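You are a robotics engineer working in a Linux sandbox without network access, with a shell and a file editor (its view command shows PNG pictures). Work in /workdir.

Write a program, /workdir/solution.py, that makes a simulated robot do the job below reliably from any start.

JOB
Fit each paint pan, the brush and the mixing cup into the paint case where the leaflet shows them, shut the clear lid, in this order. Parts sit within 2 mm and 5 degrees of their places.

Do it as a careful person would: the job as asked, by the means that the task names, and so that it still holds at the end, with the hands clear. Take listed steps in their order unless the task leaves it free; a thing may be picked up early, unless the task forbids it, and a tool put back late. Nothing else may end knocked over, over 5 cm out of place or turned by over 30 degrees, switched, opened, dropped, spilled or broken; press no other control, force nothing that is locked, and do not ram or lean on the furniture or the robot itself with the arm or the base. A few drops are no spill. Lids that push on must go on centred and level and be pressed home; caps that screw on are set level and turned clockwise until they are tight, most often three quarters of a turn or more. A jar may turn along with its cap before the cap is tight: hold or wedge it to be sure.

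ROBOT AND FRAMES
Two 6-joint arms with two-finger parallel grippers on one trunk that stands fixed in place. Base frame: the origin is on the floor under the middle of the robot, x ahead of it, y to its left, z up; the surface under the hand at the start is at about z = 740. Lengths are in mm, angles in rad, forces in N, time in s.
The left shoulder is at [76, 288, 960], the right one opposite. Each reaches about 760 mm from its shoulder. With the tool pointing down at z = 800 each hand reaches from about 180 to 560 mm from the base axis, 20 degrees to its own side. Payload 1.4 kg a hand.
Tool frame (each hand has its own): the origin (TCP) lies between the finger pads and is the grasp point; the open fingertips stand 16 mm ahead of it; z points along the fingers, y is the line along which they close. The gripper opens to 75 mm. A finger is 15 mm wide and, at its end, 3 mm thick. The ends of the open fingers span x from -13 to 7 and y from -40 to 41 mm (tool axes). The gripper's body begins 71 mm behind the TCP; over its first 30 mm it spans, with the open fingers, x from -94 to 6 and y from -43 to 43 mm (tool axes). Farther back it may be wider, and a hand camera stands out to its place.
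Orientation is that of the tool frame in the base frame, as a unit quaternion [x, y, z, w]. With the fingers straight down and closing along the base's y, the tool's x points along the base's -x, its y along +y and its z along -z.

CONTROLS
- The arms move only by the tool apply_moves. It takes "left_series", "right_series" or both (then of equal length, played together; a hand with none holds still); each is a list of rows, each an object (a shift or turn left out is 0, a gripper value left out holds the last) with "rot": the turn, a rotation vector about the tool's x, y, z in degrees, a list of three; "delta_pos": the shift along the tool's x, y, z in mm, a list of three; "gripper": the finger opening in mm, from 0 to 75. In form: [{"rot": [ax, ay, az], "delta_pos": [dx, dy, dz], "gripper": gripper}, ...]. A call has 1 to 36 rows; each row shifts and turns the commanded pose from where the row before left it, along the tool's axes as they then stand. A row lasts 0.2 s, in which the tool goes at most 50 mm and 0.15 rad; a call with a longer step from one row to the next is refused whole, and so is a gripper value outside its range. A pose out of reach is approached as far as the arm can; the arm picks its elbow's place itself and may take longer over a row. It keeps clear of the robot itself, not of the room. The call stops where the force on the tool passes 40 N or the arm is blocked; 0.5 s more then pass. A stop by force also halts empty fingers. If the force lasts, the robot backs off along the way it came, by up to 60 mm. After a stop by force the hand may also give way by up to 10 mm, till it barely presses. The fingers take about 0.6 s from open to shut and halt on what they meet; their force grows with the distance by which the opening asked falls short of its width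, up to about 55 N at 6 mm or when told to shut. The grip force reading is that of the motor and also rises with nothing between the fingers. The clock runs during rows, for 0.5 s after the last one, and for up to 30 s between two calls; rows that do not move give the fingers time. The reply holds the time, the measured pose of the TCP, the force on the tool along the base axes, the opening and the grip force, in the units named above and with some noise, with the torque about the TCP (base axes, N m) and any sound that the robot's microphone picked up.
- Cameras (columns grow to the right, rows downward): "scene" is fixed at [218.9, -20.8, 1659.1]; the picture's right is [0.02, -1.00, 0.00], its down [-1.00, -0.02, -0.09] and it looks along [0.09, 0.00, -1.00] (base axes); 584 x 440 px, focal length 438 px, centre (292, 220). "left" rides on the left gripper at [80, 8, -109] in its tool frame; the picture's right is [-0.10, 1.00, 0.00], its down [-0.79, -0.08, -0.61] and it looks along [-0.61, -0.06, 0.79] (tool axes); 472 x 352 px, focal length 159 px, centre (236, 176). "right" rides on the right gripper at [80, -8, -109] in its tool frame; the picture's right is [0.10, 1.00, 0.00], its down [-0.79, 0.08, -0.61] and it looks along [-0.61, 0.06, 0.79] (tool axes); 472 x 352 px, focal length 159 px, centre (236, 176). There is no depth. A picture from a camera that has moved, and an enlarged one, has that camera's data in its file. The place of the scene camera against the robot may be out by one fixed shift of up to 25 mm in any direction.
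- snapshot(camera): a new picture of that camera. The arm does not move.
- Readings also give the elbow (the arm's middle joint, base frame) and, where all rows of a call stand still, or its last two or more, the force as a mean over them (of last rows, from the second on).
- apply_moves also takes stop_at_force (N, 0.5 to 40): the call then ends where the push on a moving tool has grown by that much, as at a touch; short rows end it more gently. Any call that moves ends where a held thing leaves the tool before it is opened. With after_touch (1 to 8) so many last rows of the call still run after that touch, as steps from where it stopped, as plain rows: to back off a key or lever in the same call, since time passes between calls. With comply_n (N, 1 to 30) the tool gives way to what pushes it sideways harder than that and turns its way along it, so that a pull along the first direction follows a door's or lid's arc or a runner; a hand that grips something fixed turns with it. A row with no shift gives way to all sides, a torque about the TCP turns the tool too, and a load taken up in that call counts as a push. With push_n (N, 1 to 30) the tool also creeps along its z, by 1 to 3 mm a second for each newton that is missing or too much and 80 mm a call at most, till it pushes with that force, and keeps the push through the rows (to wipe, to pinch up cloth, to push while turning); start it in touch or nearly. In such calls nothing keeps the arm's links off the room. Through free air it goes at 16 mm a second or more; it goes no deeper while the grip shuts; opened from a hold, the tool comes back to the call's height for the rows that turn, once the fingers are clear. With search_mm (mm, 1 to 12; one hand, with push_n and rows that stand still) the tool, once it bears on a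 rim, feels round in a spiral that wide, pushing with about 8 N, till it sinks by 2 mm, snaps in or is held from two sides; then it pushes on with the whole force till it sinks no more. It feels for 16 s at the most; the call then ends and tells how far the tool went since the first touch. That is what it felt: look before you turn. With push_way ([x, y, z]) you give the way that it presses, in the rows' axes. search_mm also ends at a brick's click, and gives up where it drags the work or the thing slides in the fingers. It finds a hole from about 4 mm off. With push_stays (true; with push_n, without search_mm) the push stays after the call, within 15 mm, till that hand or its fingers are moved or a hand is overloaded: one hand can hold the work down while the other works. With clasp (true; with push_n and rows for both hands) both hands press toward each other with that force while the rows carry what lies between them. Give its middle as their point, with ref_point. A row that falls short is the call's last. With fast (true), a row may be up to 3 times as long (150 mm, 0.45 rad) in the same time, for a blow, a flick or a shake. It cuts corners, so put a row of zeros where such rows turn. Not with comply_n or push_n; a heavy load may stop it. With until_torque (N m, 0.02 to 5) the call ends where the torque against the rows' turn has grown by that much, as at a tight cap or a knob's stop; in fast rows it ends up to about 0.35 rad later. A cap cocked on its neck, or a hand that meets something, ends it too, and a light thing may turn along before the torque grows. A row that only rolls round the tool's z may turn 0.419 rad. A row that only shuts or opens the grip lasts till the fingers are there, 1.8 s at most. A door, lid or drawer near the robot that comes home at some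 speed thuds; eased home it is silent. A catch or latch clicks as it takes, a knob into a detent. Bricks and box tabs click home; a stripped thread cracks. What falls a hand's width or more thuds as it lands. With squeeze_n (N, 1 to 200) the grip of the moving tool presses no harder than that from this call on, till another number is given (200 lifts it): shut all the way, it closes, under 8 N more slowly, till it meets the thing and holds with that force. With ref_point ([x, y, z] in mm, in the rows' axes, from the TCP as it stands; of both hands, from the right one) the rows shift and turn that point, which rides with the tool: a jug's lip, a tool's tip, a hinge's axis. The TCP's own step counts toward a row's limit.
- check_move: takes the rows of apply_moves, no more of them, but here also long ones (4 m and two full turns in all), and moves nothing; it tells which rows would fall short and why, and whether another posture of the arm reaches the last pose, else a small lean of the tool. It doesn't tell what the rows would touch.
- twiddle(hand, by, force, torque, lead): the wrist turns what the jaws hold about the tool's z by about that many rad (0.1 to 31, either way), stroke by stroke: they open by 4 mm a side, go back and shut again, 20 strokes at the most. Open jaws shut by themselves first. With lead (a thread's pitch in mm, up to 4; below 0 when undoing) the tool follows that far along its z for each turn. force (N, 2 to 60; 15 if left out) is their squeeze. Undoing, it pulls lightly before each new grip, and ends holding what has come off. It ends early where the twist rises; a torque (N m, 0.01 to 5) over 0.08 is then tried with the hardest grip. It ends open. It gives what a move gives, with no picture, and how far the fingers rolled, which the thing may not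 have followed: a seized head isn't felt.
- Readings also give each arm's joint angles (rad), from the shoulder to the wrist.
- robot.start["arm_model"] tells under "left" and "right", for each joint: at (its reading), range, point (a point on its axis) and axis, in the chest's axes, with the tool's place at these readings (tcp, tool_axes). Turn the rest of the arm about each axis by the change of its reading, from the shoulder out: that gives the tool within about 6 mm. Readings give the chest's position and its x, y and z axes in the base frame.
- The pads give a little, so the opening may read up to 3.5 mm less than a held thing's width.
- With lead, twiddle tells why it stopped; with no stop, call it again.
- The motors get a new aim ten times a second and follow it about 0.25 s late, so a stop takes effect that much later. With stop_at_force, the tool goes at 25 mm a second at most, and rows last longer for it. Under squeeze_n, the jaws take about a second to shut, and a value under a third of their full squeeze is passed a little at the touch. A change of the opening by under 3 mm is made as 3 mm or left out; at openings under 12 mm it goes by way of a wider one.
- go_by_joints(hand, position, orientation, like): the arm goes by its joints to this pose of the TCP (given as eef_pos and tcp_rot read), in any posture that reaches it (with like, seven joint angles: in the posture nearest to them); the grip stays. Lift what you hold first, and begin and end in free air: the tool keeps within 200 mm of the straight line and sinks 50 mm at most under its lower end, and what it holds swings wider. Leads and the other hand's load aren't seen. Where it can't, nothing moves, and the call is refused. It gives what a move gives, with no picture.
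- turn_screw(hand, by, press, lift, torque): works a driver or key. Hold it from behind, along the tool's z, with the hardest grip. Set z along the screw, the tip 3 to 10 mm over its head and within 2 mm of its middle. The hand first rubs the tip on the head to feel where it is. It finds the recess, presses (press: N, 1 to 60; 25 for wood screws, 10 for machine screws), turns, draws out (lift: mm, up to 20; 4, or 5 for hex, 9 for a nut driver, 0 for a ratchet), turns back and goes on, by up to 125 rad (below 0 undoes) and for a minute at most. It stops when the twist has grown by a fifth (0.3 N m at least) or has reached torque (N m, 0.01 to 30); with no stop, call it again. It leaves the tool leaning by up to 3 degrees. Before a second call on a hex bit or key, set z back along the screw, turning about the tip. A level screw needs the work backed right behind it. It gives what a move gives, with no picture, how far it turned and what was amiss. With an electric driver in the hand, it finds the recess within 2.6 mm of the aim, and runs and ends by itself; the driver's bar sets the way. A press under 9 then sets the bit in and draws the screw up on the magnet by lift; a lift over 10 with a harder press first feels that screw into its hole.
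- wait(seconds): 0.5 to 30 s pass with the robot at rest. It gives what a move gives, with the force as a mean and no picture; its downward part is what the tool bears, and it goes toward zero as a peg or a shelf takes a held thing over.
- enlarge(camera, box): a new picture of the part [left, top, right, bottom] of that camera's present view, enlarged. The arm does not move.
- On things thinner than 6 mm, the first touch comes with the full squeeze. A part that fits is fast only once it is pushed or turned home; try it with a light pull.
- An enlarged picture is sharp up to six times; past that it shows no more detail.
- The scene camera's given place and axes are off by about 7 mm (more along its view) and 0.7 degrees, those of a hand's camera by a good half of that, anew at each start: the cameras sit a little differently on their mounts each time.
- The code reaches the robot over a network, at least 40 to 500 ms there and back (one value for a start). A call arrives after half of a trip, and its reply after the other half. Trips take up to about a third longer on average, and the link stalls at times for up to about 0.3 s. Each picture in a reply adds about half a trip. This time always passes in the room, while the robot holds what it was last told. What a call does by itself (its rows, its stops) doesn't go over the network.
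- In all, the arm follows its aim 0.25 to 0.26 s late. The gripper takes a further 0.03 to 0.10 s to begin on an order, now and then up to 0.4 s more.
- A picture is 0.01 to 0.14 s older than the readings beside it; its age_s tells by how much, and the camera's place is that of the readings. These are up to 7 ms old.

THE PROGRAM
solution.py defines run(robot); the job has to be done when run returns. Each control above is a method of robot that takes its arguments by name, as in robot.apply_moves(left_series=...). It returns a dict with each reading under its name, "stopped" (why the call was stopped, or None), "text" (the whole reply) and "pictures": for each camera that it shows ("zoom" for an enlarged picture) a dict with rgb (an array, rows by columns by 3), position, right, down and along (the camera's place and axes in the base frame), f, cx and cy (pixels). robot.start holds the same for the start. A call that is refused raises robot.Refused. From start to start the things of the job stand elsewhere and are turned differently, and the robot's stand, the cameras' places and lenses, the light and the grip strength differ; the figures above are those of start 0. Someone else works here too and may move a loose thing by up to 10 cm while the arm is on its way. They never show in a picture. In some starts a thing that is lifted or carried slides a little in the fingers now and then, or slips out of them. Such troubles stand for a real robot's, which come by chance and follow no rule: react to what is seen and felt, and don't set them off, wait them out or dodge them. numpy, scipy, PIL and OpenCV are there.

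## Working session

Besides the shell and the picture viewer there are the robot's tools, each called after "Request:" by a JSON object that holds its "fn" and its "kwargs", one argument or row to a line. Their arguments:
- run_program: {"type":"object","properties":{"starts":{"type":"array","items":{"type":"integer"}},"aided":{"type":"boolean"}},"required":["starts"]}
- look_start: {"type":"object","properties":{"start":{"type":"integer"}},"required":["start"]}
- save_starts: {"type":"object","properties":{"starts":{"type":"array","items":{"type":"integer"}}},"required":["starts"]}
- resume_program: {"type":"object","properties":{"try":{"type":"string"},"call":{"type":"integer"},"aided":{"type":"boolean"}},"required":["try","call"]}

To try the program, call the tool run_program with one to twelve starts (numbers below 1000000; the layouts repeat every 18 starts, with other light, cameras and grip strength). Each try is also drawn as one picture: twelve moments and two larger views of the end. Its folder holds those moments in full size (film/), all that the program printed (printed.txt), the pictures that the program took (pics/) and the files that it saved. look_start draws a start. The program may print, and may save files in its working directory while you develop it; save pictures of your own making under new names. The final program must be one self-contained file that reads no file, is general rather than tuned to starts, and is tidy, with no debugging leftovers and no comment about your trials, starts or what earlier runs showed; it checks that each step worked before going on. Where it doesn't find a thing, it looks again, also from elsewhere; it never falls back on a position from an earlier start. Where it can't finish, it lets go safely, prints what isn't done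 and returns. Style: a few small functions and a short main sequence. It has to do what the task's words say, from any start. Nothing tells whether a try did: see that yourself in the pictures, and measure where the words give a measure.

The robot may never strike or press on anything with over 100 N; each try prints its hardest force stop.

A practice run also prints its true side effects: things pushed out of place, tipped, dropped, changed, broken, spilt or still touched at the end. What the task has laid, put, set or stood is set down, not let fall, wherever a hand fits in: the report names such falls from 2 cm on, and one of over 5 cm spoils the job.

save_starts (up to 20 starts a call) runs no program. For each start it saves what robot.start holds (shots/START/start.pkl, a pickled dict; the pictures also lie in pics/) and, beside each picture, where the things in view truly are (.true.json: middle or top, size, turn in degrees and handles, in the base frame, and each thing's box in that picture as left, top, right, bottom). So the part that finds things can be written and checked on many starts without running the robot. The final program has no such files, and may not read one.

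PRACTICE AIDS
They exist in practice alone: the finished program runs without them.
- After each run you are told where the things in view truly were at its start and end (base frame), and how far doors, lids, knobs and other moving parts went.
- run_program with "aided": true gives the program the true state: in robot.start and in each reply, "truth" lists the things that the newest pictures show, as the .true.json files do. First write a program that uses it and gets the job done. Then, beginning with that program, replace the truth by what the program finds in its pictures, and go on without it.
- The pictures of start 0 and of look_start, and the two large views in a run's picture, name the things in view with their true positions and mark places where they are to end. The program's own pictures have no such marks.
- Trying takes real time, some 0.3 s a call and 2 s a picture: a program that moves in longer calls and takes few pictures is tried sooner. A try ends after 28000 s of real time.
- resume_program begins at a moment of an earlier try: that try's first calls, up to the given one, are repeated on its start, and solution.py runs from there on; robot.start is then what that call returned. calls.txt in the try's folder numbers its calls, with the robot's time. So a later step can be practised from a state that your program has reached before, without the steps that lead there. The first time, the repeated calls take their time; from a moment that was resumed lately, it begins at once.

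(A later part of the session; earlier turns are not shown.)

```bash
cd /workdir && cat src/[0-3]_*.py
```

```text
"""Fits the paint pans, the brush and the mixing cup into the paint case and shuts its lid.

Places are kept in the case's frame: origin in the middle of its rim, x toward the hinge, z up.
The case is also the target by which each hand camera corrects its arm's readings.
"""
import contextlib
import functools
import itertools
from typing import Callable, NamedTuple

import cv2
import numpy as np
from scipy.spatial.transform import Rotation

X, Y, Z = np.eye(3)
DEG = np.pi / 180
RANDOM = np.random.default_rng(0)


class Trouble(Exception):
    """A step that did not work."""


# ---------------------------------------------------------------- geometry

def norm(v):
    return float(np.linalg.norm(v))


def cross(a, b):
    return np.array([a[1] * b[2] - a[2] * b[1], a[2] * b[0] - a[0] * b[2], a[0] * b[1] - a[1] * b[0]])


def rot(vector):
    return cv2.Rodrigues(np.asarray(vector, float))[0]


def rotvec(R):
    return Rotation.from_matrix(R).as_rotvec()


def pose(p=(0, 0, 0), R=np.eye(3)):
    T = np.eye(4)
    T[:3, :3], T[:3, 3] = R, p
    return T


def inv(T):
    return pose(-T[:3, :3].T @ T[:3, 3], T[:3, :3].T)


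def put(T, points):
    return np.asarray(points, float) @ T[:3, :3].T + T[:3, 3]


def nudge(x):
    """The pose for a shift and a turn, given as six numbers."""
    return pose(x[:3], rot(x[3:6]))


def twist(T):
    return np.r_[T[:3, 3], rotvec(T[:3, :3])]


def spread(shift, height, tilt, yaw):
    """Covariance of a pose from its doubts in mm and degrees."""
    return np.diag(np.square([shift, shift, height, tilt * DEG, tilt * DEG, yaw * DEG]))


def wrap(angle, period=2 * np.pi):
    return (angle + period / 2) % period - period / 2


def angle_about(axis, a, b):
    return np.arctan2(axis @ cross(a, b), a @ b - (axis @ a) * (axis @ b))


def heading(T):
    return np.arctan2(T[1, 0], T[0, 0])


def level(T, pivot=0.0):
    """The pose set upright about the point at this height on its axis."""
    return pose(put(T, pivot * Z) - pivot * Z, rot(Z * heading(T)))


def grid(xs, ys, zs):
    return np.array(list(itertools.product(xs, ys, zs)), float)


def downward(yaw=0.0, lean=0.0):
    """Tool axes: fingers down, turned by yaw, then leaning about the line along which they close."""
    return rot(Z * yaw) @ rot(-Y * lean) @ np.diag([-1.0, 1.0, -1.0])


class Chain:
    """Kinematics of one arm in the base frame."""
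    JOINTS = [0, 1, 3, 4, 5, 6]

    def __init__(self, model, chest):
        self.at = np.array(model["at"])[self.JOINTS]
        self.range = np.array(model["range"])[self.JOINTS]
        self.point = np.array(model["point"])[self.JOINTS] + chest
        self.axis = np.array([np.divide(model["axis"][j], norm(model["axis"][j])) for j in self.JOINTS])
        self.tool = pose(np.add(model["tcp"], chest), Rotation.from_matrix(np.transpose(model["tool_axes"])).as_matrix())
        self.wrist = self.point[5] + self.axis[5] * ((self.point[4] - self.point[5]) @ self.axis[5])

    def links(self, q):
        turns = (rot(a * d) for a, d in zip(self.axis, q - self.at))
        return list(itertools.accumulate((pose(p - R @ p, R) for p, R in zip(self.point, turns)), np.matmul))

    def forward(self, q):
        return self.links(q)[-1] @ self.tool

    def jacobian(self, q):
        links = self.links(q)
        tcp = put(links[-1], self.tool[:3, 3])
        axes = [L[:3, :3] @ a for L, a in zip(links, self.axis)]
        return np.array([np.r_[cross(a, tcp - put(L, p)), a] for L, a, p in zip(links, axes, self.point)]).T

    def solve(self, T):
        """Joint angles for a tool pose, or None where the arm is too short."""
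        a, p, n = self.axis, self.point, self.axis[1]
        M = T @ inv(self.tool)
        wrist = put(M, self.wrist)
        waist = angle_about(a[0], self.wrist - p[0], wrist - p[0])
        back = rot(-a[0] * waist)
        wrist, R = back @ (wrist - p[0]) + p[0], back @ M[:3, :3]
        c, s = n @ a[5], n @ cross(a[4], a[5])
        swing = np.sign(s) * np.arcsin(np.clip(n @ R @ a[5] / np.hypot(c, s), -1, 1)) - np.arctan(c / s)
        pitch = angle_about(n, rot(a[4] * swing) @ a[5], R @ a[5])
        span = wrist - rot(n * pitch) @ (self.wrist - p[3]) - p[1]
        upper, fore = p[2] - p[1], p[3] - p[2]
        cosine = (span @ span - upper @ upper - fore @ fore) / (2 * norm(upper) * norm(fore))
        if abs(cosine) >= 1:
            return None
        bend = angle_about(n, upper, fore)
        elbow = np.sign(bend) * np.arccos(cosine) - bend
        shoulder = angle_about(n, upper + rot(n * elbow) @ fore, span)
        roll = angle_about(a[5], a[4], (rot(n * pitch) @ rot(a[4] * swing)).T @ R @ a[4])
        middle = self.range.mean(1)
        return middle + wrap(self.at + [waist, shoulder, elbow, pitch - shoulder - elbow, swing, roll] - middle)


# ---------------------------------------------------------------- pictures

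def edge(a, b, dark, step=2.0, trim=1.5):
    """Rows of point, direction and way to the dark side along a straight edge."""
    a, d = np.array(a, float), np.subtract(b, a)
    shares = np.linspace(trim, norm(d) - trim, max(2, int(norm(d) / step))) / norm(d)
    return np.array([[a + s * d, d / norm(d), dark] for s in shares])


def frame(x0, x1, y0, y1, z, sign, step=2.0):
    """Edges of a level rectangle that is bright inside (sign 1) or outside (-1)."""
    return np.concatenate([edge((x, y0, z), (x, y1, z), s * sign * X, step) for x, s in ((x0, -1), (x1, 1))]
                          + [edge((x0, y, z), (x1, y, z), s * sign * Y, step) for y, s in ((y0, -1), (y1, 1))])


def ring(centre, radius, sign, n=48):
    angles = np.arange(n) * 2 * np.pi / n
    out = np.column_stack([np.cos(angles), np.sin(angles), np.zeros(n)])
    return np.stack([centre + radius * out, np.cross(Z, out), sign * out], 1)


def sample(image, uv, outside=0):
    return cv2.remap(image, uv.astype("f4"), None, cv2.INTER_LINEAR, borderValue=outside)


class View:
    """A picture with its camera's pose, and a mask of what in it is not hidden."""

    def __init__(self, picture, camera):
        self.rgb, self.camera = cv2.GaussianBlur(picture["rgb"].astype("f4"), (0, 0), 0.6), camera
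        self.f, self.centre = picture["f"], np.array([picture["cx"], picture["cy"]]) - 0.5
        self.free = np.ones(self.rgb.shape[:2], "f4")
        self.free[:3] = self.free[-3:] = self.free[:, :3] = self.free[:, -3:] = 0
        r, g, b = self.rgb.transpose(2, 0, 1)
        self.light = (r + g + b + 30) / 200
        self.tone = {"white": self.rgb.min(2), "teal": g + b - 2 * r, "red": 2 * r - g - b,
                     "blue": 2 * (b - r) / self.light, "purple": 2.5 * (np.minimum(r, b) - g) / self.light}

    def pixels(self, points):
        P = put(inv(self.camera), points)
        return self.f * P[..., :2] / np.maximum(P[..., 2:], 1.0) + self.centre

    def scale(self, point):
        return self.f / norm(self.camera[:3, 3] - point)

    def colours(self, points):
        return sample(self.rgb, self.pixels(points).reshape(1, -1, 2)).reshape(np.shape(points))

    def on_plane(self, uv, z):
        rays = np.column_stack([(np.atleast_2d(uv) - self.centre) / self.f, np.ones(len(np.atleast_2d(uv)))])
        rays = rays @ self.camera[:3, :3].T
        return self.camera[:3, 3] + rays * ((z - self.camera[2, 3]) / np.minimum(rays[:, 2:], -1e-3))

    def shows(self, points, free=None):
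        return sample(self.free if free is None else free, self.pixels(points)[None])[0] > 0.99

    def without(self, bodies, free=None):
        """The mask less what these convex bodies cover."""
        free = (self.free if free is None else free).copy()
        for points in bodies:
            ahead = points[put(inv(self.camera), points)[:, 2] > 8]
            if len(ahead) > 2:
                cv2.fillConvexPoly(free, cv2.convexHull(self.pixels(ahead).round().astype("i4")), 0)
        return free

    def steps(self, tone, T, edges, reach, free):
        """For each edge point the picture's normal and how far off the step from bright to dark lies."""
        P = put(T, edges[:, 0])
        uv = self.pixels(P)
        along = self.pixels(P + 0.1 * edges[:, 1] @ T[:3, :3].T) - uv
        along /= np.maximum(np.linalg.norm(along, axis=1), 1e-9)[:, None]
        n = along[:, ::-1] * [1, -1]
        n *= np.sign(((self.pixels(P + 0.1 * edges[:, 2] @ T[:3, :3].T) - uv) * n).sum(1))[:, None]
        ks = np.arange(-int(reach) - 2, int(reach) + 3)
        line = uv[:, None] + ks[None, :, None] * n[:, None]
        profile = sum(sample(self.tone[tone], line + s * along[:, None]) for s in (-1, 0, 1)) / 3
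        slope = (profile[:, :-2] - profile[:, 2:]) / 2
        mid = slope[:, 1:-1]
        peak = (mid >= slope[:, :-2]) & (mid >= slope[:, 2:]) & (mid > 4)
        i, k = np.arange(len(P)), np.argmax(peak * mid * np.exp(-(ks[2:-2] / reach) ** 2), 1)
        a, b, c = slope[i, k], slope[i, k + 1], slope[i, k + 2]
        offset = ks[k + 2] + 0.5 * (a - c) / np.minimum(a - 2 * b + c, -1e-6)
        seen = self.shows(P, free)
        return n[seen], np.where(peak[i, k], offset, 99.0)[seen], edges[seen, 0]

    def fit(self, tone, guess, edges, doubt, reaches, start=None, free=None):
        """Pose at which the edges lie on the picture's, the share of them that do, and its covariance."""
        x = np.r_[np.zeros(6) if start is None else twist(inv(guess) @ start), 0.0]
        prior = np.diag([0, 0, 0, 0, 0, 0, 20.0])
        prior[:6, :6] = np.linalg.inv(doubt)
        for reach in np.maximum(2, reaches):
            T = guess @ nudge(x)
            n, offset, points = self.steps(tone, T, edges(inv(T) @ self.camera[:, 3]), reach, free)
            if len(n) < 16:
                return guess, 0.0, doubt
            uv = self.pixels(put(T, points))
            moved = [self.pixels(put(guess @ nudge(x[:6] + 1e-4 * d), points)) for d in np.eye(6)]
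            J = np.column_stack([((m - uv) * n).sum(1) * 1e4 for m in moved] + [np.ones(len(n))])
            offset, step = offset - x[6], np.zeros(7)
            for k in range(2, 7):
                weight = (offset < 50) / (1 + ((offset - J @ step) * k / reach) ** 2)
                information = (J.T * weight) @ J + prior
                step = np.linalg.solve(information, (J.T * weight) @ offset - prior @ x)
            x = x + step
        return guess @ nudge(x), np.mean(abs(offset - J @ step) < 1.0), np.linalg.inv(information)[:6, :6]

    def likely(self, image, guess, doubt, points, signs, free, n=2500):
        """The poses, best first, at which the picture's values at the points agree most with the signs."""
        xs, signs = RANDOM.multivariate_normal(np.zeros(6), doubt, n), signs - signs.mean()
        for k in range(5):
            turns = Rotation.from_rotvec(xs[:, 3:]).as_matrix()
            uv = self.pixels(put(guess, points @ turns.transpose(0, 2, 1) + xs[:, None, :3]))
            values, seen = sample(image, uv), sample(free, uv)
            values = seen * (values - (values * seen).sum(1, keepdims=True) / (seen.sum(1, keepdims=True) + 1e-6))
            scores = values @ signs / (np.linalg.norm(values, axis=1) + 10) / norm(signs)
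            order = np.argsort(-scores)[:n // 25]
            best, xs = xs[order], np.repeat(xs[order], 25, 0)
            xs[np.arange(len(xs)) % 25 > 0] += RANDOM.multivariate_normal(np.zeros(6), doubt / 3 ** (k + 1.5), len(best) * 24)
        return [guess @ nudge(x) for x in best], scores.max()


# ---------------------------------------------------------------- the paint set (mm)

TABLE, FLOOR = -16.0, -6.5
POCKETS = [pose([20.0, 98.0 - 28 * i, FLOOR], rot(Z * np.pi / 2)) for i in range(8)]
CUP_SEAT, BRUSH_SEAT = pose([-23.0, -86.0, FLOOR]), pose([-23.0, 28.0, 2.0], rot(-Z * np.pi / 2))
HOLLOWS = [(1.5, 38.5, P[1, 3] - 12.5, P[1, 3] + 12.5) for P in POCKETS] + [(-43, -4, -54, 110.5), (-43, -4, -110.5, -58)]
CASE_EDGES = np.concatenate([frame(*hollow, 0, -1, 2.5) for hollow in HOLLOWS] + [frame(-46, 46, -120, 120, 0, 1, 4)])
LID_OPEN, CATCH, TAB = 130 * DEG, 2.5 * DEG, (-102, 0, 8)
LABEL_EDGES = frame(-88, -58, 40, 110, 12.5, 1)
COLOURS = {"red": (1.29, 0.42, 0.41), "orange": (1.5, 0.81, 0.38), "yellow": (1.58, 1.34, 0.38),
           "green": (0.43, 0.99, 0.54), "blue": (0.42, 0.61, 1.22), "purple": (0.76, 0.47, 0.99),
           "brown": (0.7, 0.5, 0.39), "black": (0.39, 0.38, 0.39), "cup": (0.28, 0.72, 0.72),
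           "table": (1.0, 0.95, 0.85), "case": (0.52, 0.6, 0.72)}
PAINTS = list(COLOURS)[:8]
PARTS = PAINTS + ["brush", "cup"]

SHEET = pose(R=rot(-Y * 60 * DEG)) @ pose(5.5 * X)
DRAWING = SHEET @ pose([43.5, -126.4, 0], 0.575 * np.eye(3))
PRINTED = [(55, -70, 55, -183), (36, -68, 36, -185), (24, -68, 24, -185), (71, 73, 48, -17), (54, 80, 33, -5),
           (186, 180, 175, 120), (177, 187, 165, 130), (197, 82, 194, 55), (191, -54, 185, -80), (191, -120, 177, -183),
           (126, 121, 126, 111), (69, 160, 69, 130), (92, 195, 82, 165), (287, 195, 287, 60)]
BLANK = [(148, 195, 148, -195), (238, 195, 238, -195), (292, 40, 292, -195), (18, 195, 12, 150), (20, 100, 12, 20),
         (100, 90, 130, 85), (124, -5, 112, -42), (45, -44, 15, -36), (212, 165, 200, 120), (212, -135, 200, -185),
         (125, 178, 112, 145), (130, 50, 128, 10)]


def lid_pose(angle):
    return pose([48, 0, 0], rot(Y * angle))


def pan_edges(eye, sunk=0.0):
    """The paint's outline: its foot on the sides that face the eye, its top on the others."""
    edges = frame(-10.5, 10.5, -16.5, 16.5, 14.0, -1, 1.0)
    edges[(edges[:, 2] * (eye[:3] - edges[:, 0])).sum(1) > 0, 0, 2] = 14.7
    return edges


def cup_edges(eye, sunk=0.0):
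    """The outline: the foot (or where the ring hides it) toward the eye, the top beyond, and the flanks between them."""
    edges = ring(np.zeros(3), 16, 1, 60)
    edges[:, 0, 2] = np.where(edges[:, 2] @ eye[:3] > 16, 0.7 + sunk, 15.4)
    turns = np.arctan2(eye[1], eye[0]) + np.array([-1, 1]) * np.arccos(min(1, 16 / norm(eye[:2])))
    flanks = [edge(16 * out + sunk * Z, 16 * out + 16 * Z, out, 2 * norm(eye[:3]) / norm(eye[:2]), 2) for out in (rot(Z * t) @ X for t in turns)]
    return np.concatenate([edges, *flanks])


def brush_edges(eye, sunk=0.0):
    """The outline of the red handle."""
    toward = eye[:3] * [0, 1, 1] / norm(eye[1:3])
    side, rows = cross(X, toward), []
    for x in np.arange(-37.0, 78, 2):
        radius = np.interp(x, [-39, -25, 73, 79], [4.5, 5.97, 5.97, 4])
        rows += [[x * X + s * radius * side, X, s * side] for s in (-1, 1)]
    for a in np.linspace(-0.8, 0.8, 15):
        rows.append([-39 * X + 4.5 * (toward * np.cos(a) + side * np.sin(a)), side, -X])
        rows.append([79 * X + 4 * (toward * np.cos(a) * np.sign(79 - eye[0]) + side * np.sin(a)), side, X])
    return np.array(rows)


class Grip(NamedTuple):
    """A manner of gripping: the hand's turn, the part's width that way, the corner that enters the seat first,
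    where the fingertips are on the part, and the hand's lean."""
    turn: float
    width: float
    corner: tuple
    tip: tuple = (0, 0, 7.5)
    lean: float = 0

    @property
    def tool(self):
        return pose(self.tip + 7 * abs(np.sin(self.lean * DEG)) * Z, downward(self.turn * DEG, self.lean * DEG)) @ pose(-16 * Z)


class Kind(NamedTuple):
    """What is known of a kind of part, in its own frame; trust is how far a picture may change each number of its pose."""
    low: tuple
    high: tuple
    edges: Callable
    tone: str
    patch: np.ndarray
    trust: tuple
    turns: int
    squeeze: float
    grips: list

    def corners(self, T, margin=0.0):
        return put(T, grid(*zip(np.subtract(self.low, margin), np.add(self.high, margin))))


PAN = Kind((-12, -18, 0), (12, 18, 15), pan_edges, "white", grid([-6, 0, 6], [-10, 0, 10], [15]), (1,) * 6, 2, 20,
           [Grip(*way, (0, 0, z)) for way in ((0, 36, (-18, 12, 0)), (90, 24, (-18, -12, 0))) for z in (7.5, 10.5)])
CUP = Kind((-16, -16, 0), (16, 16, 16), cup_edges, "teal", grid([-6, 0, 6], [-6, 0, 6], [12]), (1,) * 5 + (1e-3,), 12, 10,
           [Grip(0, 32, (-11.3, -11.3, 0), (0, 0, z)) for z in (7.5, 11)])
BRUSH = Kind((-79, -6, -6), (79, 6, 6), brush_edges, "red", grid(np.linspace(-30, 70, 9), [0], [0]),
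             (1, 1, 0.2, 1e-3, 0.2, 1), 1, 20, [Grip(turn, 12, (0, 0, 0), (20, 0, -4)) for turn in (0, 180)])


def kind_of(name):
    return {"cup": CUP, "brush": BRUSH}.get(name, PAN)


def lying(kind, xy, yaw):
    return pose([*xy[:2], TABLE - kind.low[2]], rot(Z * yaw))


def colour_costs(colour):
    """How unlike each known colour this one is, whatever the shade it lies in."""
    miss = np.log(np.asarray(colour) + 0.15) - np.log(np.array(list(COLOURS.values())) + 0.15)
    return np.linalg.norm(miss - 0.6 * miss.mean(1, keepdims=True), axis=1)


def colour_name(view, kind, T, free):
    points = put(T, kind.patch)
    around = view.colours(ring(T[:3, 3], 40, 1)[:, 0]).mean(1)
    if not view.shows(points, free).any():
        return None
    colour = np.median(view.colours(points[view.shows(points, free)]), 0)
    return list(COLOURS)[np.argmin(colour_costs(colour / max(np.percentile(around, 70), 60)))]


def refine(view, kind, guess, doubt, reach, free=None, sunk=0.0):
    """The part's pose by its edges, starting within reach mm of them, with its colour's name and the share that fit."""
    reaches = reach * view.scale(guess[:3, 3]) * np.array([1, 1, 0.6, 0.35, 0.2, 0.1, 0.1])
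    doubt = doubt * np.outer(kind.trust, kind.trust)
    T, share, _ = view.fit(kind.tone, guess, lambda eye: kind.edges(eye, sunk), doubt, reaches, free=free)
    colour = colour_name(view, kind, T, free)
    return T, ("brush" if kind is BRUSH and colour == "red" else colour), share


def blobs(view, free, kind):
    """Poses at which patches of about the right size and tone lie on the table, the best fitting first."""
    levels, height, least, most = {
        PAN.tone: (-np.arange(30, 150, 10), -1.5, (17, 28), (25, 38)),
        CUP.tone: ((45, 70, 95), -8, (26, 28), (40, 70)),
        BRUSH.tone: ((60, 90, 120), -10, (8, 105), (26, 140))}[kind.tone]
    tone, found = view.tone[kind.tone] / (-1 if kind is PAN else view.light), []
    for level in levels:
        for outline in cv2.findContours(((tone > level) * (free > 0)).astype("u1"), cv2.RETR_LIST, cv2.CHAIN_APPROX_NONE)[0]:
            if len(outline) >= 16:
                xy = view.on_plane(outline[:, 0], height)[:, :2].astype("f4")
                centre, size, turn = cv2.minAreaRect(xy)
                size = np.add(size, 0.7 / view.scale([*centre, 0]))
                if (least < np.sort(size)).all() and (np.sort(size) < most).all() and cv2.contourArea(xy) > 0.55 * size.prod():
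                    yaw = turn * DEG + np.pi / 2 * ((size[0] > size[1]) != (kind is BRUSH))
                    found.append((norm(np.sort(size) - np.add(least, most) / 2), lying(kind, centre, yaw)))
    poses = []
    for _, T in sorted(found, key=lambda f: f[0]):
        if all(norm(T[:3, 3] - other[:3, 3]) > 12 for other in poses):
            poses.append(T)
    return poses


def bristles_first(view, T):
    """The brush's pose from that of its handle's middle: the dark end of the two is the bristles'."""
    def lightness(P):
        across = put(P, grid([-68, -65, -62], np.arange(-10, 11), [0]))
        row = sample(view.tone["white"], view.pixels(across)[None]).reshape(3, -1).mean(0) + 20
        return row[5:-5].min() / min(row[:2].mean(), row[-2:].mean()) if view.shows(across).all() else 0.78

    return min((T @ pose(R=rot(Z * turn)) @ pose(-20 * X) for turn in (0, np.pi)), key=lightness)


def on_case(T):
    return (abs(T[:2, 3]) < (55, 129)).all()


def spot(view, free):
    """The parts that the view shows on the table or on the case, each as its name, pose and pixels to a mm."""
    found = {}
    for kind in (PAN, CUP, BRUSH):
        for T in blobs(view, free, kind):
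            ray = view.camera[:3, 3] - T[:3, 3] - kind.high[2] * Z
            if ray[2] < 0.4 * norm(ray) or min(norm(T[:2, 3] - P[:2, 3]) for P in POCKETS) < 5:
                continue
            raised, doubt = pose(-TABLE * ray / ray[2]) @ T, spread(3, 1, 0.5, 5)
            if on_case(raised):
                T, ray, doubt = raised, ray @ T[:3, :3] / norm(ray), spread(3, 3, 5, 5)
                doubt[:3, :3] += 30 * np.outer(ray, ray)
            T, name, share = refine(view, kind, bristles_first(view, T) if kind is BRUSH else T, doubt, 4, free)
            if name in PARTS and kind_of(name) is kind and share > max(0.75, found.get(name, (0, 0))[1]):
                found[name] = (level(T, kind.high[2] / 2) if on_case(T) else lying(kind, T[:3, 3], heading(T)), share)
    return [(name, T, view.scale(T[:3, 3])) for name, (T, _) in found.items()]


def find_case(view, doubt, free):
    """Where the case seems to lie in a view whose camera pose is in doubt, with covariance, or None."""
    scale = view.scale(np.zeros(3))
    starts, reach = [np.eye(4)], min(3 * np.sqrt(doubt[:3, :3].diagonal().max()), 6) + 1
    if reach > 6:
        inside = grid(np.linspace(-36, 33, 4), np.linspace(-102, 102, 9), [0])
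        outside = np.r_[grid([-56, 58], np.linspace(-80, 80, 8), [0]), grid(np.linspace(-30, 30, 5), [-128, 128], [0])]
        signs = np.r_[np.ones(len(inside)), -np.ones(len(outside))]
        blue = cv2.GaussianBlur(view.tone["blue"], (0, 0), 5 * scale)
        starts = view.likely(blue, np.eye(4), doubt, np.r_[inside, outside], signs, free)[0][:60:2]
    best = (None, 0.0, None)
    for start in starts:
        reaches = reach * scale * np.array([1, 1, 0.7, 0.5, 0.3, 0.1, 0.1])
        best = max(best, view.fit("white", np.eye(4), lambda eye: CASE_EDGES, doubt, reaches, start, free), key=lambda f: f[1])
        if best[1] > 0.85:
            break
    enough = best[1] > 0.6 and view.shows(put(best[0], CASE_EDGES[:, 0]), free).sum() > 70
    return (best[0], best[2]) if enough else None


def find_lid(view):
    """The lid's angle by its purple label, or None."""
    inside = grid([-85, -73, -61], np.linspace(44, 106, 8), [12.5])
    outside = np.r_[grid([-93, -53], np.linspace(44, 106, 8), [12.5]), grid([-80, -66], [35, 115], [12.5])]
    angles, scores = np.arange(0, 132) * DEG, []
    for angle in angles:
        a, b = (sample(view.tone["purple"], view.pixels(put(lid_pose(angle), points))[None])[0] for points in (inside, outside))
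        scores.append(np.percentile(a, 35) - np.percentile(b, 75) + 0.2 * (a.mean() - b.mean()))
    T, share, _ = view.fit("purple", lid_pose(angles[np.argmax(scores)]), lambda eye: LABEL_EDGES,
                           np.diag(np.square([0.3, 1, 0.1, 1e-4, 4 * DEG, 1e-4])), (8, 5, 3, 2))
    return rotvec(T[:3, :3])[1] if max(scores) > 12 and share > 0.45 else None


def match_print(view, T, dark, blank, blur, doubt, n):
    """The leaflet's pose near T at which the picture is dark and blank at these points, and how well that agrees."""
    light = cv2.GaussianBlur(view.tone["white"], (0, 0), blur * view.scale(put(T, dark.mean(0))))
    poses, score = view.likely(light, T, doubt, np.r_[dark, blank], np.r_[-np.ones(len(dark)), np.ones(len(blank))], view.free, n)
    return poses[0], score


def find_leaflet(view):
    """The rough pose of the leaflet's foot, or None."""
    dark, blank = (put(SHEET, np.concatenate([edge((*s[:2], 0), (*s[2:], 0), Z, 8, 0)[:, 0] for s in strokes]))
                   for strokes in (PRINTED, BLANK))
    T, _ = match_print(view, pose([150, 0, TABLE]), dark, blank, 5, spread(70, 2, 0.3, 8), 15000)
    T, score = match_print(view, T, dark, blank, 2, spread(3, 2, 0.4, 1), 1000)
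    return T if score > 0.6 else None


def find_drawing(view, T):
    """The leaflet's exact pose by its drawing of the case from above, or None."""
    dark = put(DRAWING, grid([-38, -9, 7, 20, 33], [P[1, 3] for P in POCKETS], [0]))
    blank = put(DRAWING, np.r_[grid([-53, 58], range(-110, 111, 20), [0]), grid([-35, -12, 12, 35], [-118, 118], [0]),
                               grid([12, 28], range(-84, 85, 28), [0])])
    rough, _ = match_print(view, T, dark, blank, 1.5, spread(15, 3, 0.5, 3), 8000)
    edges = CASE_EDGES[abs(CASE_EDGES[:, 0, :2] / [46, 120]).max(1) < 1] @ DRAWING[:3, :3].T + np.outer(X, DRAWING[:3, 3])
    reaches = view.scale(put(T, DRAWING[:3, 3])) * np.array([4, 3, 2, 1, 1, 1])
    T, share, _ = view.fit("white", T, lambda eye: edges, spread(15, 3, 0.7, 3), reaches, rough)
    return T if share > 0.7 else None


def read_leaflet(view, T):
    """The colours drawn in the pockets, from left to right, or None unless each shows plainly."""
    places = put(T @ DRAWING, np.array([P[:3, 3] * [1, 1, 0] + grid(range(-12, 13, 4), [-6, 0, 6], [0]) for P in POCKETS]))
    paper = np.median(view.colours(put(T @ DRAWING, grid([-52, 75, 95], range(-110, 111, 20), [0]))), 0)
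    seen, known = 1.5 * np.percentile(view.colours(places), 30, axis=1) / paper, np.array([COLOURS[name] for name in PAINTS])
    seen, known = (colours - colours.min(1, keepdims=True) for colours in (seen, known))
    order = np.min([np.linalg.norm(seen[:, None] - veil * known, axis=2) for veil in (0.45, 0.6, 0.8, 1)], 0).argmin(1)
    return [PAINTS[i] for i in order] if len(set(order)) == len(PAINTS) else None
```

```bash
cd /workdir && cat src/[4-5]_*.py
```

```text
# ---------------------------------------------------------------- an arm

ELBOW_BENT, ELBOW_STRETCHED = 0.55, 0.3


def hand_bodies(opening):
    """The fingers, the gripper's body and its motor as convex bodies in the tool frame."""
    fingers = [np.r_[grid([-8, 7.5], [s * (opening / 2 + 1.5), s * (opening / 2 + 4.5)], [16.5]),
                     grid([-90, 8], [s * (opening / 2 + 1.5), s * (opening / 2 + 23)], [-63])] for s in (-1, 1)]
    return fingers + [grid([-108, 8], [-62, 62], [-95, -60]), grid([-75, -10], [-32, 32], [-120, -95])]


@functools.cache
def hand_points(opening):
    """Points on the fingers, the body, the wrist and the camera in the tool frame, and the extra room each needs."""
    rows, half = [], max(43, opening / 2 + 24)
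    for z in (16, 12, 6, 0, -7, -14, -24, -34, -44, -54):
        back, thick = np.interp(z, [-54, -44, -34, 16], [-97, -72, -57, -7]), np.interp(z, [-63, -24, -4, 16], [22, 12, 6.5, 3.5])
        rows.append(grid(np.linspace(back, 6.5, 3 - int(back / 14)), np.outer([-1, 1], [opening / 2, opening / 2 + thick]).ravel(), [z]))
    rows += [grid(np.linspace(-105, 7, 8), np.linspace(-half, half, 6), [-62, -95]),
             grid([70, 88, 105], [-24, 0, 24], [-140, -105]), grid([10, 30, 50], [-12, 12], [-120])]
    rows += [ring(np.array([-44, 0, z]), 32 if z > -200 else 50, 1, 10)[:, 0] for z in range(-115, -290, -25)]
    points = np.concatenate(rows)
    return points, np.clip(-0.06 * points[:, 2], 0, 5)


def camera_pose(picture):
    axes = np.column_stack([picture["right"], picture["down"], picture["along"]])
    return pose(picture["position"], Rotation.from_matrix(axes).as_matrix())


class Arm:
    """One arm, with a running estimate of how its true pose differs from its readings."""
    BASE, OFFSET, SAG, PLAY, MOUNT, LOCAL = (slice(0, 4), slice(4, 10), slice(10, 14), slice(14, 17),
                                             slice(17, 20), slice(20, 26))
    DOUBT = np.r_[8, 8, 3, np.r_[1, 1, 1.5, 1.5, 2.5, 2.5, 2.5, 0.7, 0.7, 2, 3, [0.15] * 3, [0.5] * 3, [0.12] * 6] * DEG]

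    def __init__(self, robot, side, origin):
        self.robot, self.side, self.origin = robot, side, np.array(origin, float)
        self.sign, self.parked, self.visited = 1 if side == "left" else -1, False, []
        self.chain = Chain(robot.start["arm_model"][side], robot.start["chest position"])
        self.fix, self.doubt = np.zeros(26), np.diag(self.DOUBT ** 2)
        self.spare = np.array([[0.1, -0.1], [0.1, -0.1], [ELBOW_BENT, -0.1], [0.1, -0.1], [0.1, -0.1], [0.1, -0.1]])
        self.note(robot.start)
        self.command, self.goal, self.looked_from, self.way = self.read, self.q, self.q, np.ones(6)
        self.mount = inv(self.read) @ camera_pose(robot.start["pictures"][side])
        self.lag = {way: way * np.array([0.35, 1.1, 0.6, 0.6, 0.6, 0.5]) * DEG for way in (-1, 1)}

    def note(self, reply):
        value = lambda name: reply[f"{self.side}_{name}"]
        self.read = pose(value("eef_pos"), Rotation.from_quat(value("tcp_rot")).as_matrix())
        self.opening, self.reply = value("opening"), reply
        q = np.array(value("joint angles"))[Chain.JOINTS]
        J, T = self.chain.jacobian(q), self.chain.forward(q)
        miss = np.r_[self.read[:3, 3] - T[:3, 3], rotvec(self.read[:3, :3] @ T[:3, :3].T)]
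        weight = np.array([4e-5] * 3 + [1] * 3)
        self.q = q + np.linalg.solve((J.T * weight) @ J + np.eye(6), (J.T * weight) @ miss)

    def nearness(self, q):
        return np.exp(-(norm(q - self.looked_from) / 0.3) ** 2)

    def tool(self, q=None, fix=None, way=None):
        """The true pose of the tool at these joint readings."""
        q, fix, way = (own if given is None else given for given, own in ((q, self.q), (fix, self.fix), (way, self.way)))
        links = self.chain.links(q)
        weight_at = put(links[-1], self.chain.wrist - 50 * Z)
        true = q + fix[self.OFFSET] + fix[self.LOCAL] * self.nearness(q)
        true[:3] += fix[self.PLAY] * way[:3]
        true[1:5] += fix[self.SAG] * [(L[:3, :3] @ a) @ cross(Z, weight_at - put(L, p)) / 300 for L, a, p
                                      in zip(links[1:5], self.chain.axis[1:5], self.chain.point[1:5])]
        return pose(fix[:3], rot(Z * fix[3])) @ pose(-self.origin) @ self.chain.forward(true)

    def camera(self, fix=None):
        return self.tool(fix=fix) @ self.mount @ pose(R=rot((self.fix if fix is None else fix)[self.MOUNT]))

    def joints(self, T, way=None, spare=1.0):
        """Joint readings at which the tool truly has this pose, or None if that is out of easy reach."""
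        asked = pose(self.origin) @ T
        q = self.chain.solve(asked)
        q = self.chain.solve(pose([-25, 0, 0]) @ asked) if q is None else q
        for _ in range(3):
            if q is not None:
                q = self.chain.solve(self.chain.forward(q) @ inv(self.tool(q, way=way)) @ T)
        return q if self.easy(q, spare) else None

    def easy(self, q, spare=1.0):
        low, high = (self.chain.range + spare * self.spare).T
        return q is not None and (low < q).all() and (q < high).all()

    def strain(self, q):
        """Grows as the joints near the ends of their ranges."""
        low, high = (self.chain.range + self.spare).T
        return 3 * np.exp(-np.minimum(q - low, high - q) / 0.3).sum()

    def bearing(self, point):
        return np.arctan2(*(point + self.origin - self.chain.point[0])[1::-1])

    def line(self, a, b):
        """Joint angles on the way from a to b, along which the tool's height changes evenly if it can."""
        shares = np.linspace(0, 1, int(abs(b - a).max() / 0.035) + 2)[1:]
        heights = np.interp(shares, [0, 1], [self.chain.forward(q)[2, 3] for q in (a, b)])
        plain, level = [a + (b - a) * s for s in shares], []
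        for q, height in zip(plain, heights):
            T = self.chain.forward(q)
            level.append(self.chain.solve(pose(Z * (height - T[2, 3])) @ T))
            if not self.easy(level[-1], 0.6):
                return plain
        return level

    def send(self, aims, extra=(), **options):
        """Commands these joint angles one after the other."""
        rows, self.heard = [], ""
        for aim in aims:
            T = self.chain.forward(aim)
            step, self.command = twist(inv(self.command) @ T), T
            n = int(max(norm(step[:3]) / 45, norm(step[3:]) / 0.14)) + 1
            rows += [{"delta_pos": (step[:3] @ rot(step[3:] * k / n) / n).tolist(), "rot": (step[3:] / n / DEG).tolist()}
                     for k in range(n)]
        rows += extra
        for first in range(0, len(rows), 36):
            try:
                self.note(self.robot.apply_moves(**{f"{self.side}_series": rows[first:first + 36]}, **options))
                self.heard, why = self.heard + self.reply["text"], self.reply["stopped"]
            except self.robot.Refused as refusal:
                why = str(refusal)
            if why:
                self.resume()
                raise Trouble(f"the {self.side} arm was stopped: {why}")

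    def resume(self):
        """Commands the pose that is read, so that the commanded pose is known: at the start and after a stop."""
        self.command, like = self.read, np.insert(self.q, 2, 0).tolist()
        try:
            self.note(self.robot.go_by_joints(hand=self.side, position=self.read[:3, 3].tolist(), like=like,
                                              orientation=Rotation.from_matrix(self.read[:3, :3]).as_quat().tolist()))
        except self.robot.Refused:
            pass

    def lead(self, way):
        return ((1 + way) * self.lag[1] + (1 - way) * self.lag[-1]) / 2

    def travel(self, legs, learn=0.0, start=None):
        """Goes along legs of (joint angles, mm a row), leading each joint by the lag that its friction gives it."""
        q, aims, slid = self.q if start is None else start, [], np.zeros(6)
        for goal, pace in legs:
            way = np.where(abs(goal - q) > 0.1 * DEG, np.sign(goal - q), self.way)
            motion = self.chain.jacobian(q) @ (goal - q)
            n = int(max(norm(motion[:3]), 250 * norm(motion[3:]), 150 * abs(goal - q).max()) / pace) + 1
            aims += [q + (goal - q) * k / n + self.lead(way) for k in range(int((way == self.way).all()), n + 1)]
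            slid = slid * (way == self.way) + abs(goal - q)
            q, self.goal, self.way = goal, goal, way
        self.send(aims, [{}])
        for way in (-1, 1):
            taught = learn * (self.way == way) * (slid > 0.5 * DEG)
            self.lag[way] += taught * np.clip(q - self.q, -DEG, DEG)

    def aim(self, T, way=None):
        q = self.joints(T, way, 0.4)
        if q is None:
            raise Trouble("a pose is out of reach")
        return q

    def follow(self, poses, pace):
        self.travel([(self.aim(T), pace) for T in poses])

    def lower(self, T, learn=0.4):
        """Comes down to a pose with a run-up for every joint, which makes the stop repeatable."""
        run = self.aim(T) - self.aim(pose(12 * Z) @ T)
        moves = abs(run) > 0.25 * DEG
        way = np.where(moves, np.sign(run), 1.0)
        low = self.aim(T, way)
        back = low - way * np.maximum(abs(run), 0.8 * DEG)
        self.travel([(back, 10), (np.where(moves, back, low), 2.5), (low, 2.5)], learn)

    def flex(self, shift):
        """The turn of the soft wrist that would shift the tool sideways, and so pushes lightly; and the rise it brings."""
        J = self.chain.jacobian(self.q)
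        turn = np.r_[0, 0, 0, np.linalg.solve(J[:2, 3:5], shift[:2]), 0]
        return turn, J[2] @ turn

    def relax(self):
        """Takes the push off the joints little by little, all but a slight one downward from the shoulder."""
        self.send(np.linspace(self.goal + self.lead(self.way), self.q + self.lead(np.eye(6)[1]), 7)[1:])

    def grip(self, opening, squeeze=10):
        if abs(opening - self.opening) > 1.5:
            self.send([], [{"gripper": float(opening)}, {}], squeeze_n=squeeze)
        return self.opening

    def picture(self, at=None, half=80.0):
        """A view from the hand, enlarged so that it shows half mm to each side of a point if one is given."""
        if at is None:
            picture = self.robot.snapshot(camera=self.side)["pictures"][self.side]
        else:
            whole = self.robot.start["pictures"][self.side]
            size, P = np.array(whole["rgb"].shape[1::-1]), put(inv(self.camera()), at)
            reach = size * np.clip(whole["f"] * half / max(P[2], 1) / size[0], 1 / 12, 1 / 2)
            middle = np.clip(whole["f"] * P[:2] / max(P[2], 1) + [whole["cx"], whole["cy"]], reach, size - reach)
            picture = self.robot.enlarge(camera=self.side, box=np.r_[middle - reach, middle + reach].tolist())["pictures"]["zoom"]
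        view = View(picture, self.camera())
        view.free = view.without([put(self.tool(), body) for body in hand_bodies(self.opening)])
        return view

    def calibrate(self, view, covered=()):
        """Corrects the estimate, and the view's pose, by the case if the view shows it."""
        free, fade = view.without(covered), np.ones(26)
        if view.shows(CASE_EDGES[:, 0], free).sum() < 60:
            return False
        fade[self.LOCAL] = self.nearness(self.q)
        self.fix, self.looked_from = self.fix * fade, self.q
        self.doubt = self.doubt * np.outer(fade, fade) + np.diag((1 - fade ** 2) * self.DOUBT ** 2)
        H = self.sensitivity()
        doubt = H @ self.doubt @ H.T + spread(0.5, 0.5, 0.1, 0.1)
        found = find_case(view, doubt, free)
        if found is None:
            return False
        view.camera, before = inv(found[0]) @ view.camera, self.fix
        for _ in range(3):
            H = self.sensitivity()
            gain = self.doubt @ H.T @ np.linalg.inv(H @ self.doubt @ H.T + found[1] + spread(0.15, 0.15, 0.03, 0.03))
            self.fix = before + gain @ (twist(view.camera @ inv(self.camera())) + H @ (self.fix - before))
        self.doubt = self.doubt - gain @ H @ self.doubt
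        return True

    def sensitivity(self):
        back = inv(self.camera())
        return np.array([twist(self.camera(self.fix + 1e-4 * d) @ back) for d in np.eye(26)]).T * 1e4

    def measure_fingers(self, views):
        """Sets the camera's place on the hand by where the open fingertips show in views from different poses."""
        tips = np.array([[6.0, s * (self.opening / 2 + 1.8), 15.5] for s in (-1, 1)])
        light, view = np.max([v.rgb.max(2) for v in views], 0), views[0]
        mount = self.mount @ pose(R=rot(self.fix[self.MOUNT]))
        dark = cv2.morphologyEx((light < 0.55 * np.median(light[:40]) + 15).astype("u1"), cv2.MORPH_OPEN, np.ones((3, 3)))
        rays, middle = [], dark.shape[1] // 2
        for first, half in ((0, dark[:, :middle]), (middle, dark[:, middle:])):
            labels = cv2.connectedComponents(half)[1]
            rows, columns = np.nonzero(labels == np.argmax(np.bincount(labels[half > 0], minlength=1)))
            apex = np.array([first + columns[rows <= rows.min() + 2].mean(), rows.min()])
            rays.append(mount[:3, :3] @ np.r_[(apex - view.centre) / view.f, 1])
        depths = np.linalg.lstsq(np.column_stack([-rays[0], rays[1]]), tips[1] - tips[0], rcond=None)[0]
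        place = np.mean(tips - depths[:, None] * rays, 0)
        if norm(place - self.mount[:3, 3]) > 14 or norm(np.diff(tips - depths[:, None] * rays, axis=0)) > 3:
            return False
        self.mount[:3, 3] = place
        return True


# ---------------------------------------------------------------- the bench, and ways through it

CARRY, EMPTY = 20.0, 6.0
LEANS = (0, -12, 12, -22, 22, -30, 30, -36, 36, 42)
WALLS = [((-46, -120, TABLE), (46, 120, FLOOR)), ((-4, -120, TABLE), (50, 120, 0)), ((-46, -120, TABLE), (-43, 120, 0)),
         ((-46, 110, TABLE), (0, 120, 0)), ((-46, -120, TABLE), (0, -54, 0)), ((-33, 35, TABLE), (-13, 41, 3))]
WOODWORK = [((x - 20, y - 19, TABLE), (x + 20, y + 19, -10)) for x in (-41.5, 41.5) for y in (-114, 114)] + [
    ((-139, -64, TABLE), (-111, 24, -11)), ((-135, -62, TABLE), (-115, -54, 4)), ((-135, 14, TABLE), (-115, 22, 4))]
TOP = ((-232, -560), (400, 560))


class Room:
    """Boxes to keep clear of, each given by a frame and two corners in it."""

    def __init__(self, boxes):
        self.frames = np.array([inv(T @ pose(np.add(low, high) / 2)) for T, low, high in boxes])
        self.halves = np.array([[np.subtract(high, low) / 2] for _, low, high in boxes])

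    def distances(self, points):
        inside = points @ self.frames[:, :3, :3].transpose(0, 2, 1) + self.frames[:, None, :3, 3]
        return (abs(inside) - self.halves).max(2)

    def gap(self, points, extra=0.0):
        return (self.distances(points) - extra).min()

    def drop(self, points):
        """How far the points can sink."""
        return next(depth for depth in itertools.count() if self.gap(points - depth * Z) < 0.5)

    def beside(self, points):
        """The gap to all but the first box, which is the table."""
        return self.distances(points)[1:].min()

    def hand_gap(self, T, opening, load=None):
        points, extra = hand_points(2 * round(opening / 2))
        gap = self.gap(put(T, points), extra)
        return gap if load is None else min(gap, self.gap(put(T, load)))


class Bench:
    """The two arms, and what is known of the things before them."""

    def __init__(self, robot):
        self.robot, self.origin = robot, find_origin(robot)
        self.arms = [Arm(robot, side, self.origin) for side in ("left", "right")]
        self.parts, self.sharpness, self.seats, self.last_seen, self.done = {}, {}, {}, {}, set()
        self.lid, self.leaflet, self.held = LID_OPEN, None, None

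    def room(self, without=(), lid=None):
        own, base = np.eye(4), pose(-self.origin)
        boxes = [(own, (-900, -900, -99), (900, 900, TABLE)), (base, (-300, -430, 812), (163, 430, 908))]
        boxes += [(own, *corners) for corners in WALLS + WOODWORK]
        boxes += [(T, kind_of(name).low, kind_of(name).high) for name, T in self.parts.items() if name not in without]
        if "lid" not in without:
            hinged = lid_pose(self.lid if lid is None else lid)
            boxes += [(hinged, (-96, -122, -1), (0, 122, 14)), (hinged, (-104, -22, 2), (-90, 22, 14))]
        if self.leaflet is None:
            return Room(boxes + [(pose([80, 0, TABLE]) @ SHEET, (0, -400, -200), (305, 400, 0))])
        return Room(boxes + [(self.leaflet @ SHEET, (-10, -216, -150), (310, 216, 4))])

    def covers(self):
        """What hides the table or could be taken for a part, as convex bodies."""
        return [put(self.leaflet @ SHEET, grid(np.linspace(0, 305, 9), np.linspace(-212, 212, 12), [0])),
                put(lid_pose(self.lid), LABEL_EDGES[:, 0])] + [grid(*zip(*corners)) for corners in WOODWORK]

    def calibrate(self, arm, view):
        near = [kind_of(name).corners(T, 1.0) for name, T in self.parts.items() if norm(T[:2, 3]) < 220]
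        held = [kind_of(self.held[0]).corners(arm.tool() @ self.held[1], 4.0)] if self.held else []
        return arm.calibrate(view, near + held)

    def notice(self, view, sought=None):
        """Notes the loose parts that the view shows, if they are new, have moved or show more sharply than before."""
        free = view.without(self.covers())
        for name, T, sharpness in spot(view, free):
            near = [other for other, P in self.parts.items() if norm(P[:3, 3] - T[:3, 3]) < 16]
            taken = name in self.done or self.held and name == self.held[0]
            on_table = (TOP[0] < T[:2, 3]).all() and (T[:2, 3] < TOP[1]).all() and not on_case(T)
            if taken or not (on_table or name == sought and on_case(T)) or set(near) - {name}:
                continue
            moved = not near and (name not in self.parts or view.shows(self.parts[name][None, :3, 3], free)[0])
            if moved or near and sharpness > self.sharpness[name]:
                self.parts[name], self.sharpness[name] = T, sharpness

    def forget(self, name):
        if name in self.parts:
            self.last_seen[name] = self.parts.pop(name)[:3, 3]

    def go(self, arm, goal):
        """Takes the arm to these joint angles, round what is in the way, once the other is out of its way."""
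        for other in self.arms:
            if other is not arm:
                self.park(other)
        self.drive(arm, goal)

    def park(self, arm):
        if not arm.parked:
            self.drive(arm, arm.aim(pose(np.array([300, 400 * arm.sign, 980]) - self.origin, downward())))
            arm.parked = True

    def drive(self, arm, goal):
        load = None
        if self.held:
            kind = kind_of(self.held[0])
            load = put(self.held[1], grid(*(np.linspace(a, b, int((b - a) / 13) + 2) for a, b in zip(kind.low, kind.high))))
        arm.parked = False
        for stretch in route(arm, goal, self.room(), load):
            arm.travel([(q, 22) for q in stretch], learn=0.3)
        if abs(arm.q - goal).max() > 5 * DEG:
            arm.resume()
            raise Trouble("the arm did not arrive")
        if self.held and arm.opening < EMPTY:
            raise Trouble(f"the {self.held[0]} part has left the hand")

    def look(self, arm, points, distance, normal=Z):
        """Goes to where the hand's camera sees the points, and takes a picture."""
        arm.grip(75)
        self.go(arm, vantage(arm, self.room(), np.array(points, float), distance, normal))
        arm.visited.append(arm.q)
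        return arm.picture()


def find_origin(robot):
    """Where the case stands in the base frame, by the first pictures."""
    guess, found = np.array([470.0, 0.0, 740 - TABLE]), []
    for picture in robot.start["pictures"].values():
        view = View(picture, pose(-guess) @ camera_pose(picture))
        case = find_case(view, spread(80, 12, 2.5, 5), view.free)
        found += [case[0][:3, 3] * [1, 1, 0]] if case else []
    if not found:
        raise Trouble("the paint case is not in sight")
    return guess + np.median(found, 0)


def route(arm, goal, room, load):
    """Stretches of joint angles that lead to the goal in free air; a load is kept low if that can be done."""
    gap = lambda q: room.hand_gap(arm.tool(q), arm.opening, load)
    least = min(7.0, gap(arm.q) - 1.5, gap(goal) - 1.5)

    def clear(a, b):
        line = arm.line(a, b)
        return line if all(gap(q) > least for q in line[::4] + line) else None

    direct = clear(arm.q, goal)
    if direct:
        return [direct]
    ends, trees = np.array([arm.tool(q)[:3, 3] for q in (arm.q, goal)]), ([], [])
    length = lambda q: np.linalg.norm(arm.tool(q)[:3, 3] - ends, axis=1).sum() + 40 * (norm(q - arm.q) + norm(q - goal))
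    for rise in (40, 120, 200) if load is None else (0, 0, 10, 60, 150):
        vias = []
        for _ in range(120):
            T = arm.tool(arm.q + RANDOM.uniform() * (goal - arm.q))
            shift = [*RANDOM.normal(0, RANDOM.choice([20, 60, 120]), 2), ends[:, 2].max() - T[2, 3] + RANDOM.uniform(0, rise)]
            q = arm.joints(pose(T[:3, 3] + shift, rot(RANDOM.normal(0, [0.12, 0.12, 0.4])) @ T[:3, :3]))
            vias += [q] if q is not None and gap(q) > 12 else []
        for q in sorted(vias, key=length)[:40]:
            first, last = clear(arm.q, q), clear(q, goal)
            if first and last:
                return [first, last]
            for own, line in enumerate((first, last)):
                if line:
                    trees[own].append((q, line))
                    for other, rest in sorted(trees[1 - own], key=lambda node: norm(node[0] - q))[:2]:
                        middle = clear(other, q) if own else clear(q, other)
                        if middle:
                            return [rest, middle, line] if own else [line, middle, rest]
    raise Trouble("no free way")


def vantage(arm, room, points, distance, normal):
    """Joint angles from which the camera sees most of the points, face on, and not from where it has looked before."""
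    view, centre, options = View(arm.robot.start["pictures"][arm.side], arm.mount), points.mean(0), []
    free = view.without(hand_bodies(75))
    for _ in range(1200):
        R = downward(arm.bearing(centre) + RANDOM.uniform(-1.8, 1.8), RANDOM.uniform(-0.3, 1.0))
        R = rot(cross(-Z, rot(Z * arm.bearing(centre)) @ X) * -RANDOM.uniform(-0.7, 0.1)) @ R
        ray = R @ arm.mount[:3, :3] @ [RANDOM.uniform(-0.8, 0.8), RANDOM.uniform(-0.7, 0), 1]
        T = pose(centre - distance * RANDOM.uniform(0.9, 1.15) * ray / norm(ray) - R @ arm.mount[:3, 3], R)
        q = arm.chain.solve(pose(arm.origin) @ T)
        if arm.easy(q, 1.5):
            stale = max([np.exp(-(norm(q - old) / 0.7) ** 2) for old in arm.visited], default=0)
            seen = view.shows(put(inv(T), points), free).mean()
            options.append((seen - 0.7 * normal @ ray / norm(ray) - 0.4 * stale - 0.06 * norm(q - arm.q), T))
    for _, T in sorted(options, key=lambda option: -option[0]):
        if room.hand_gap(T, 75) > 25 and arm.joints(T) is not None:
            return arm.joints(T)
    raise Trouble("no place to look from")
```

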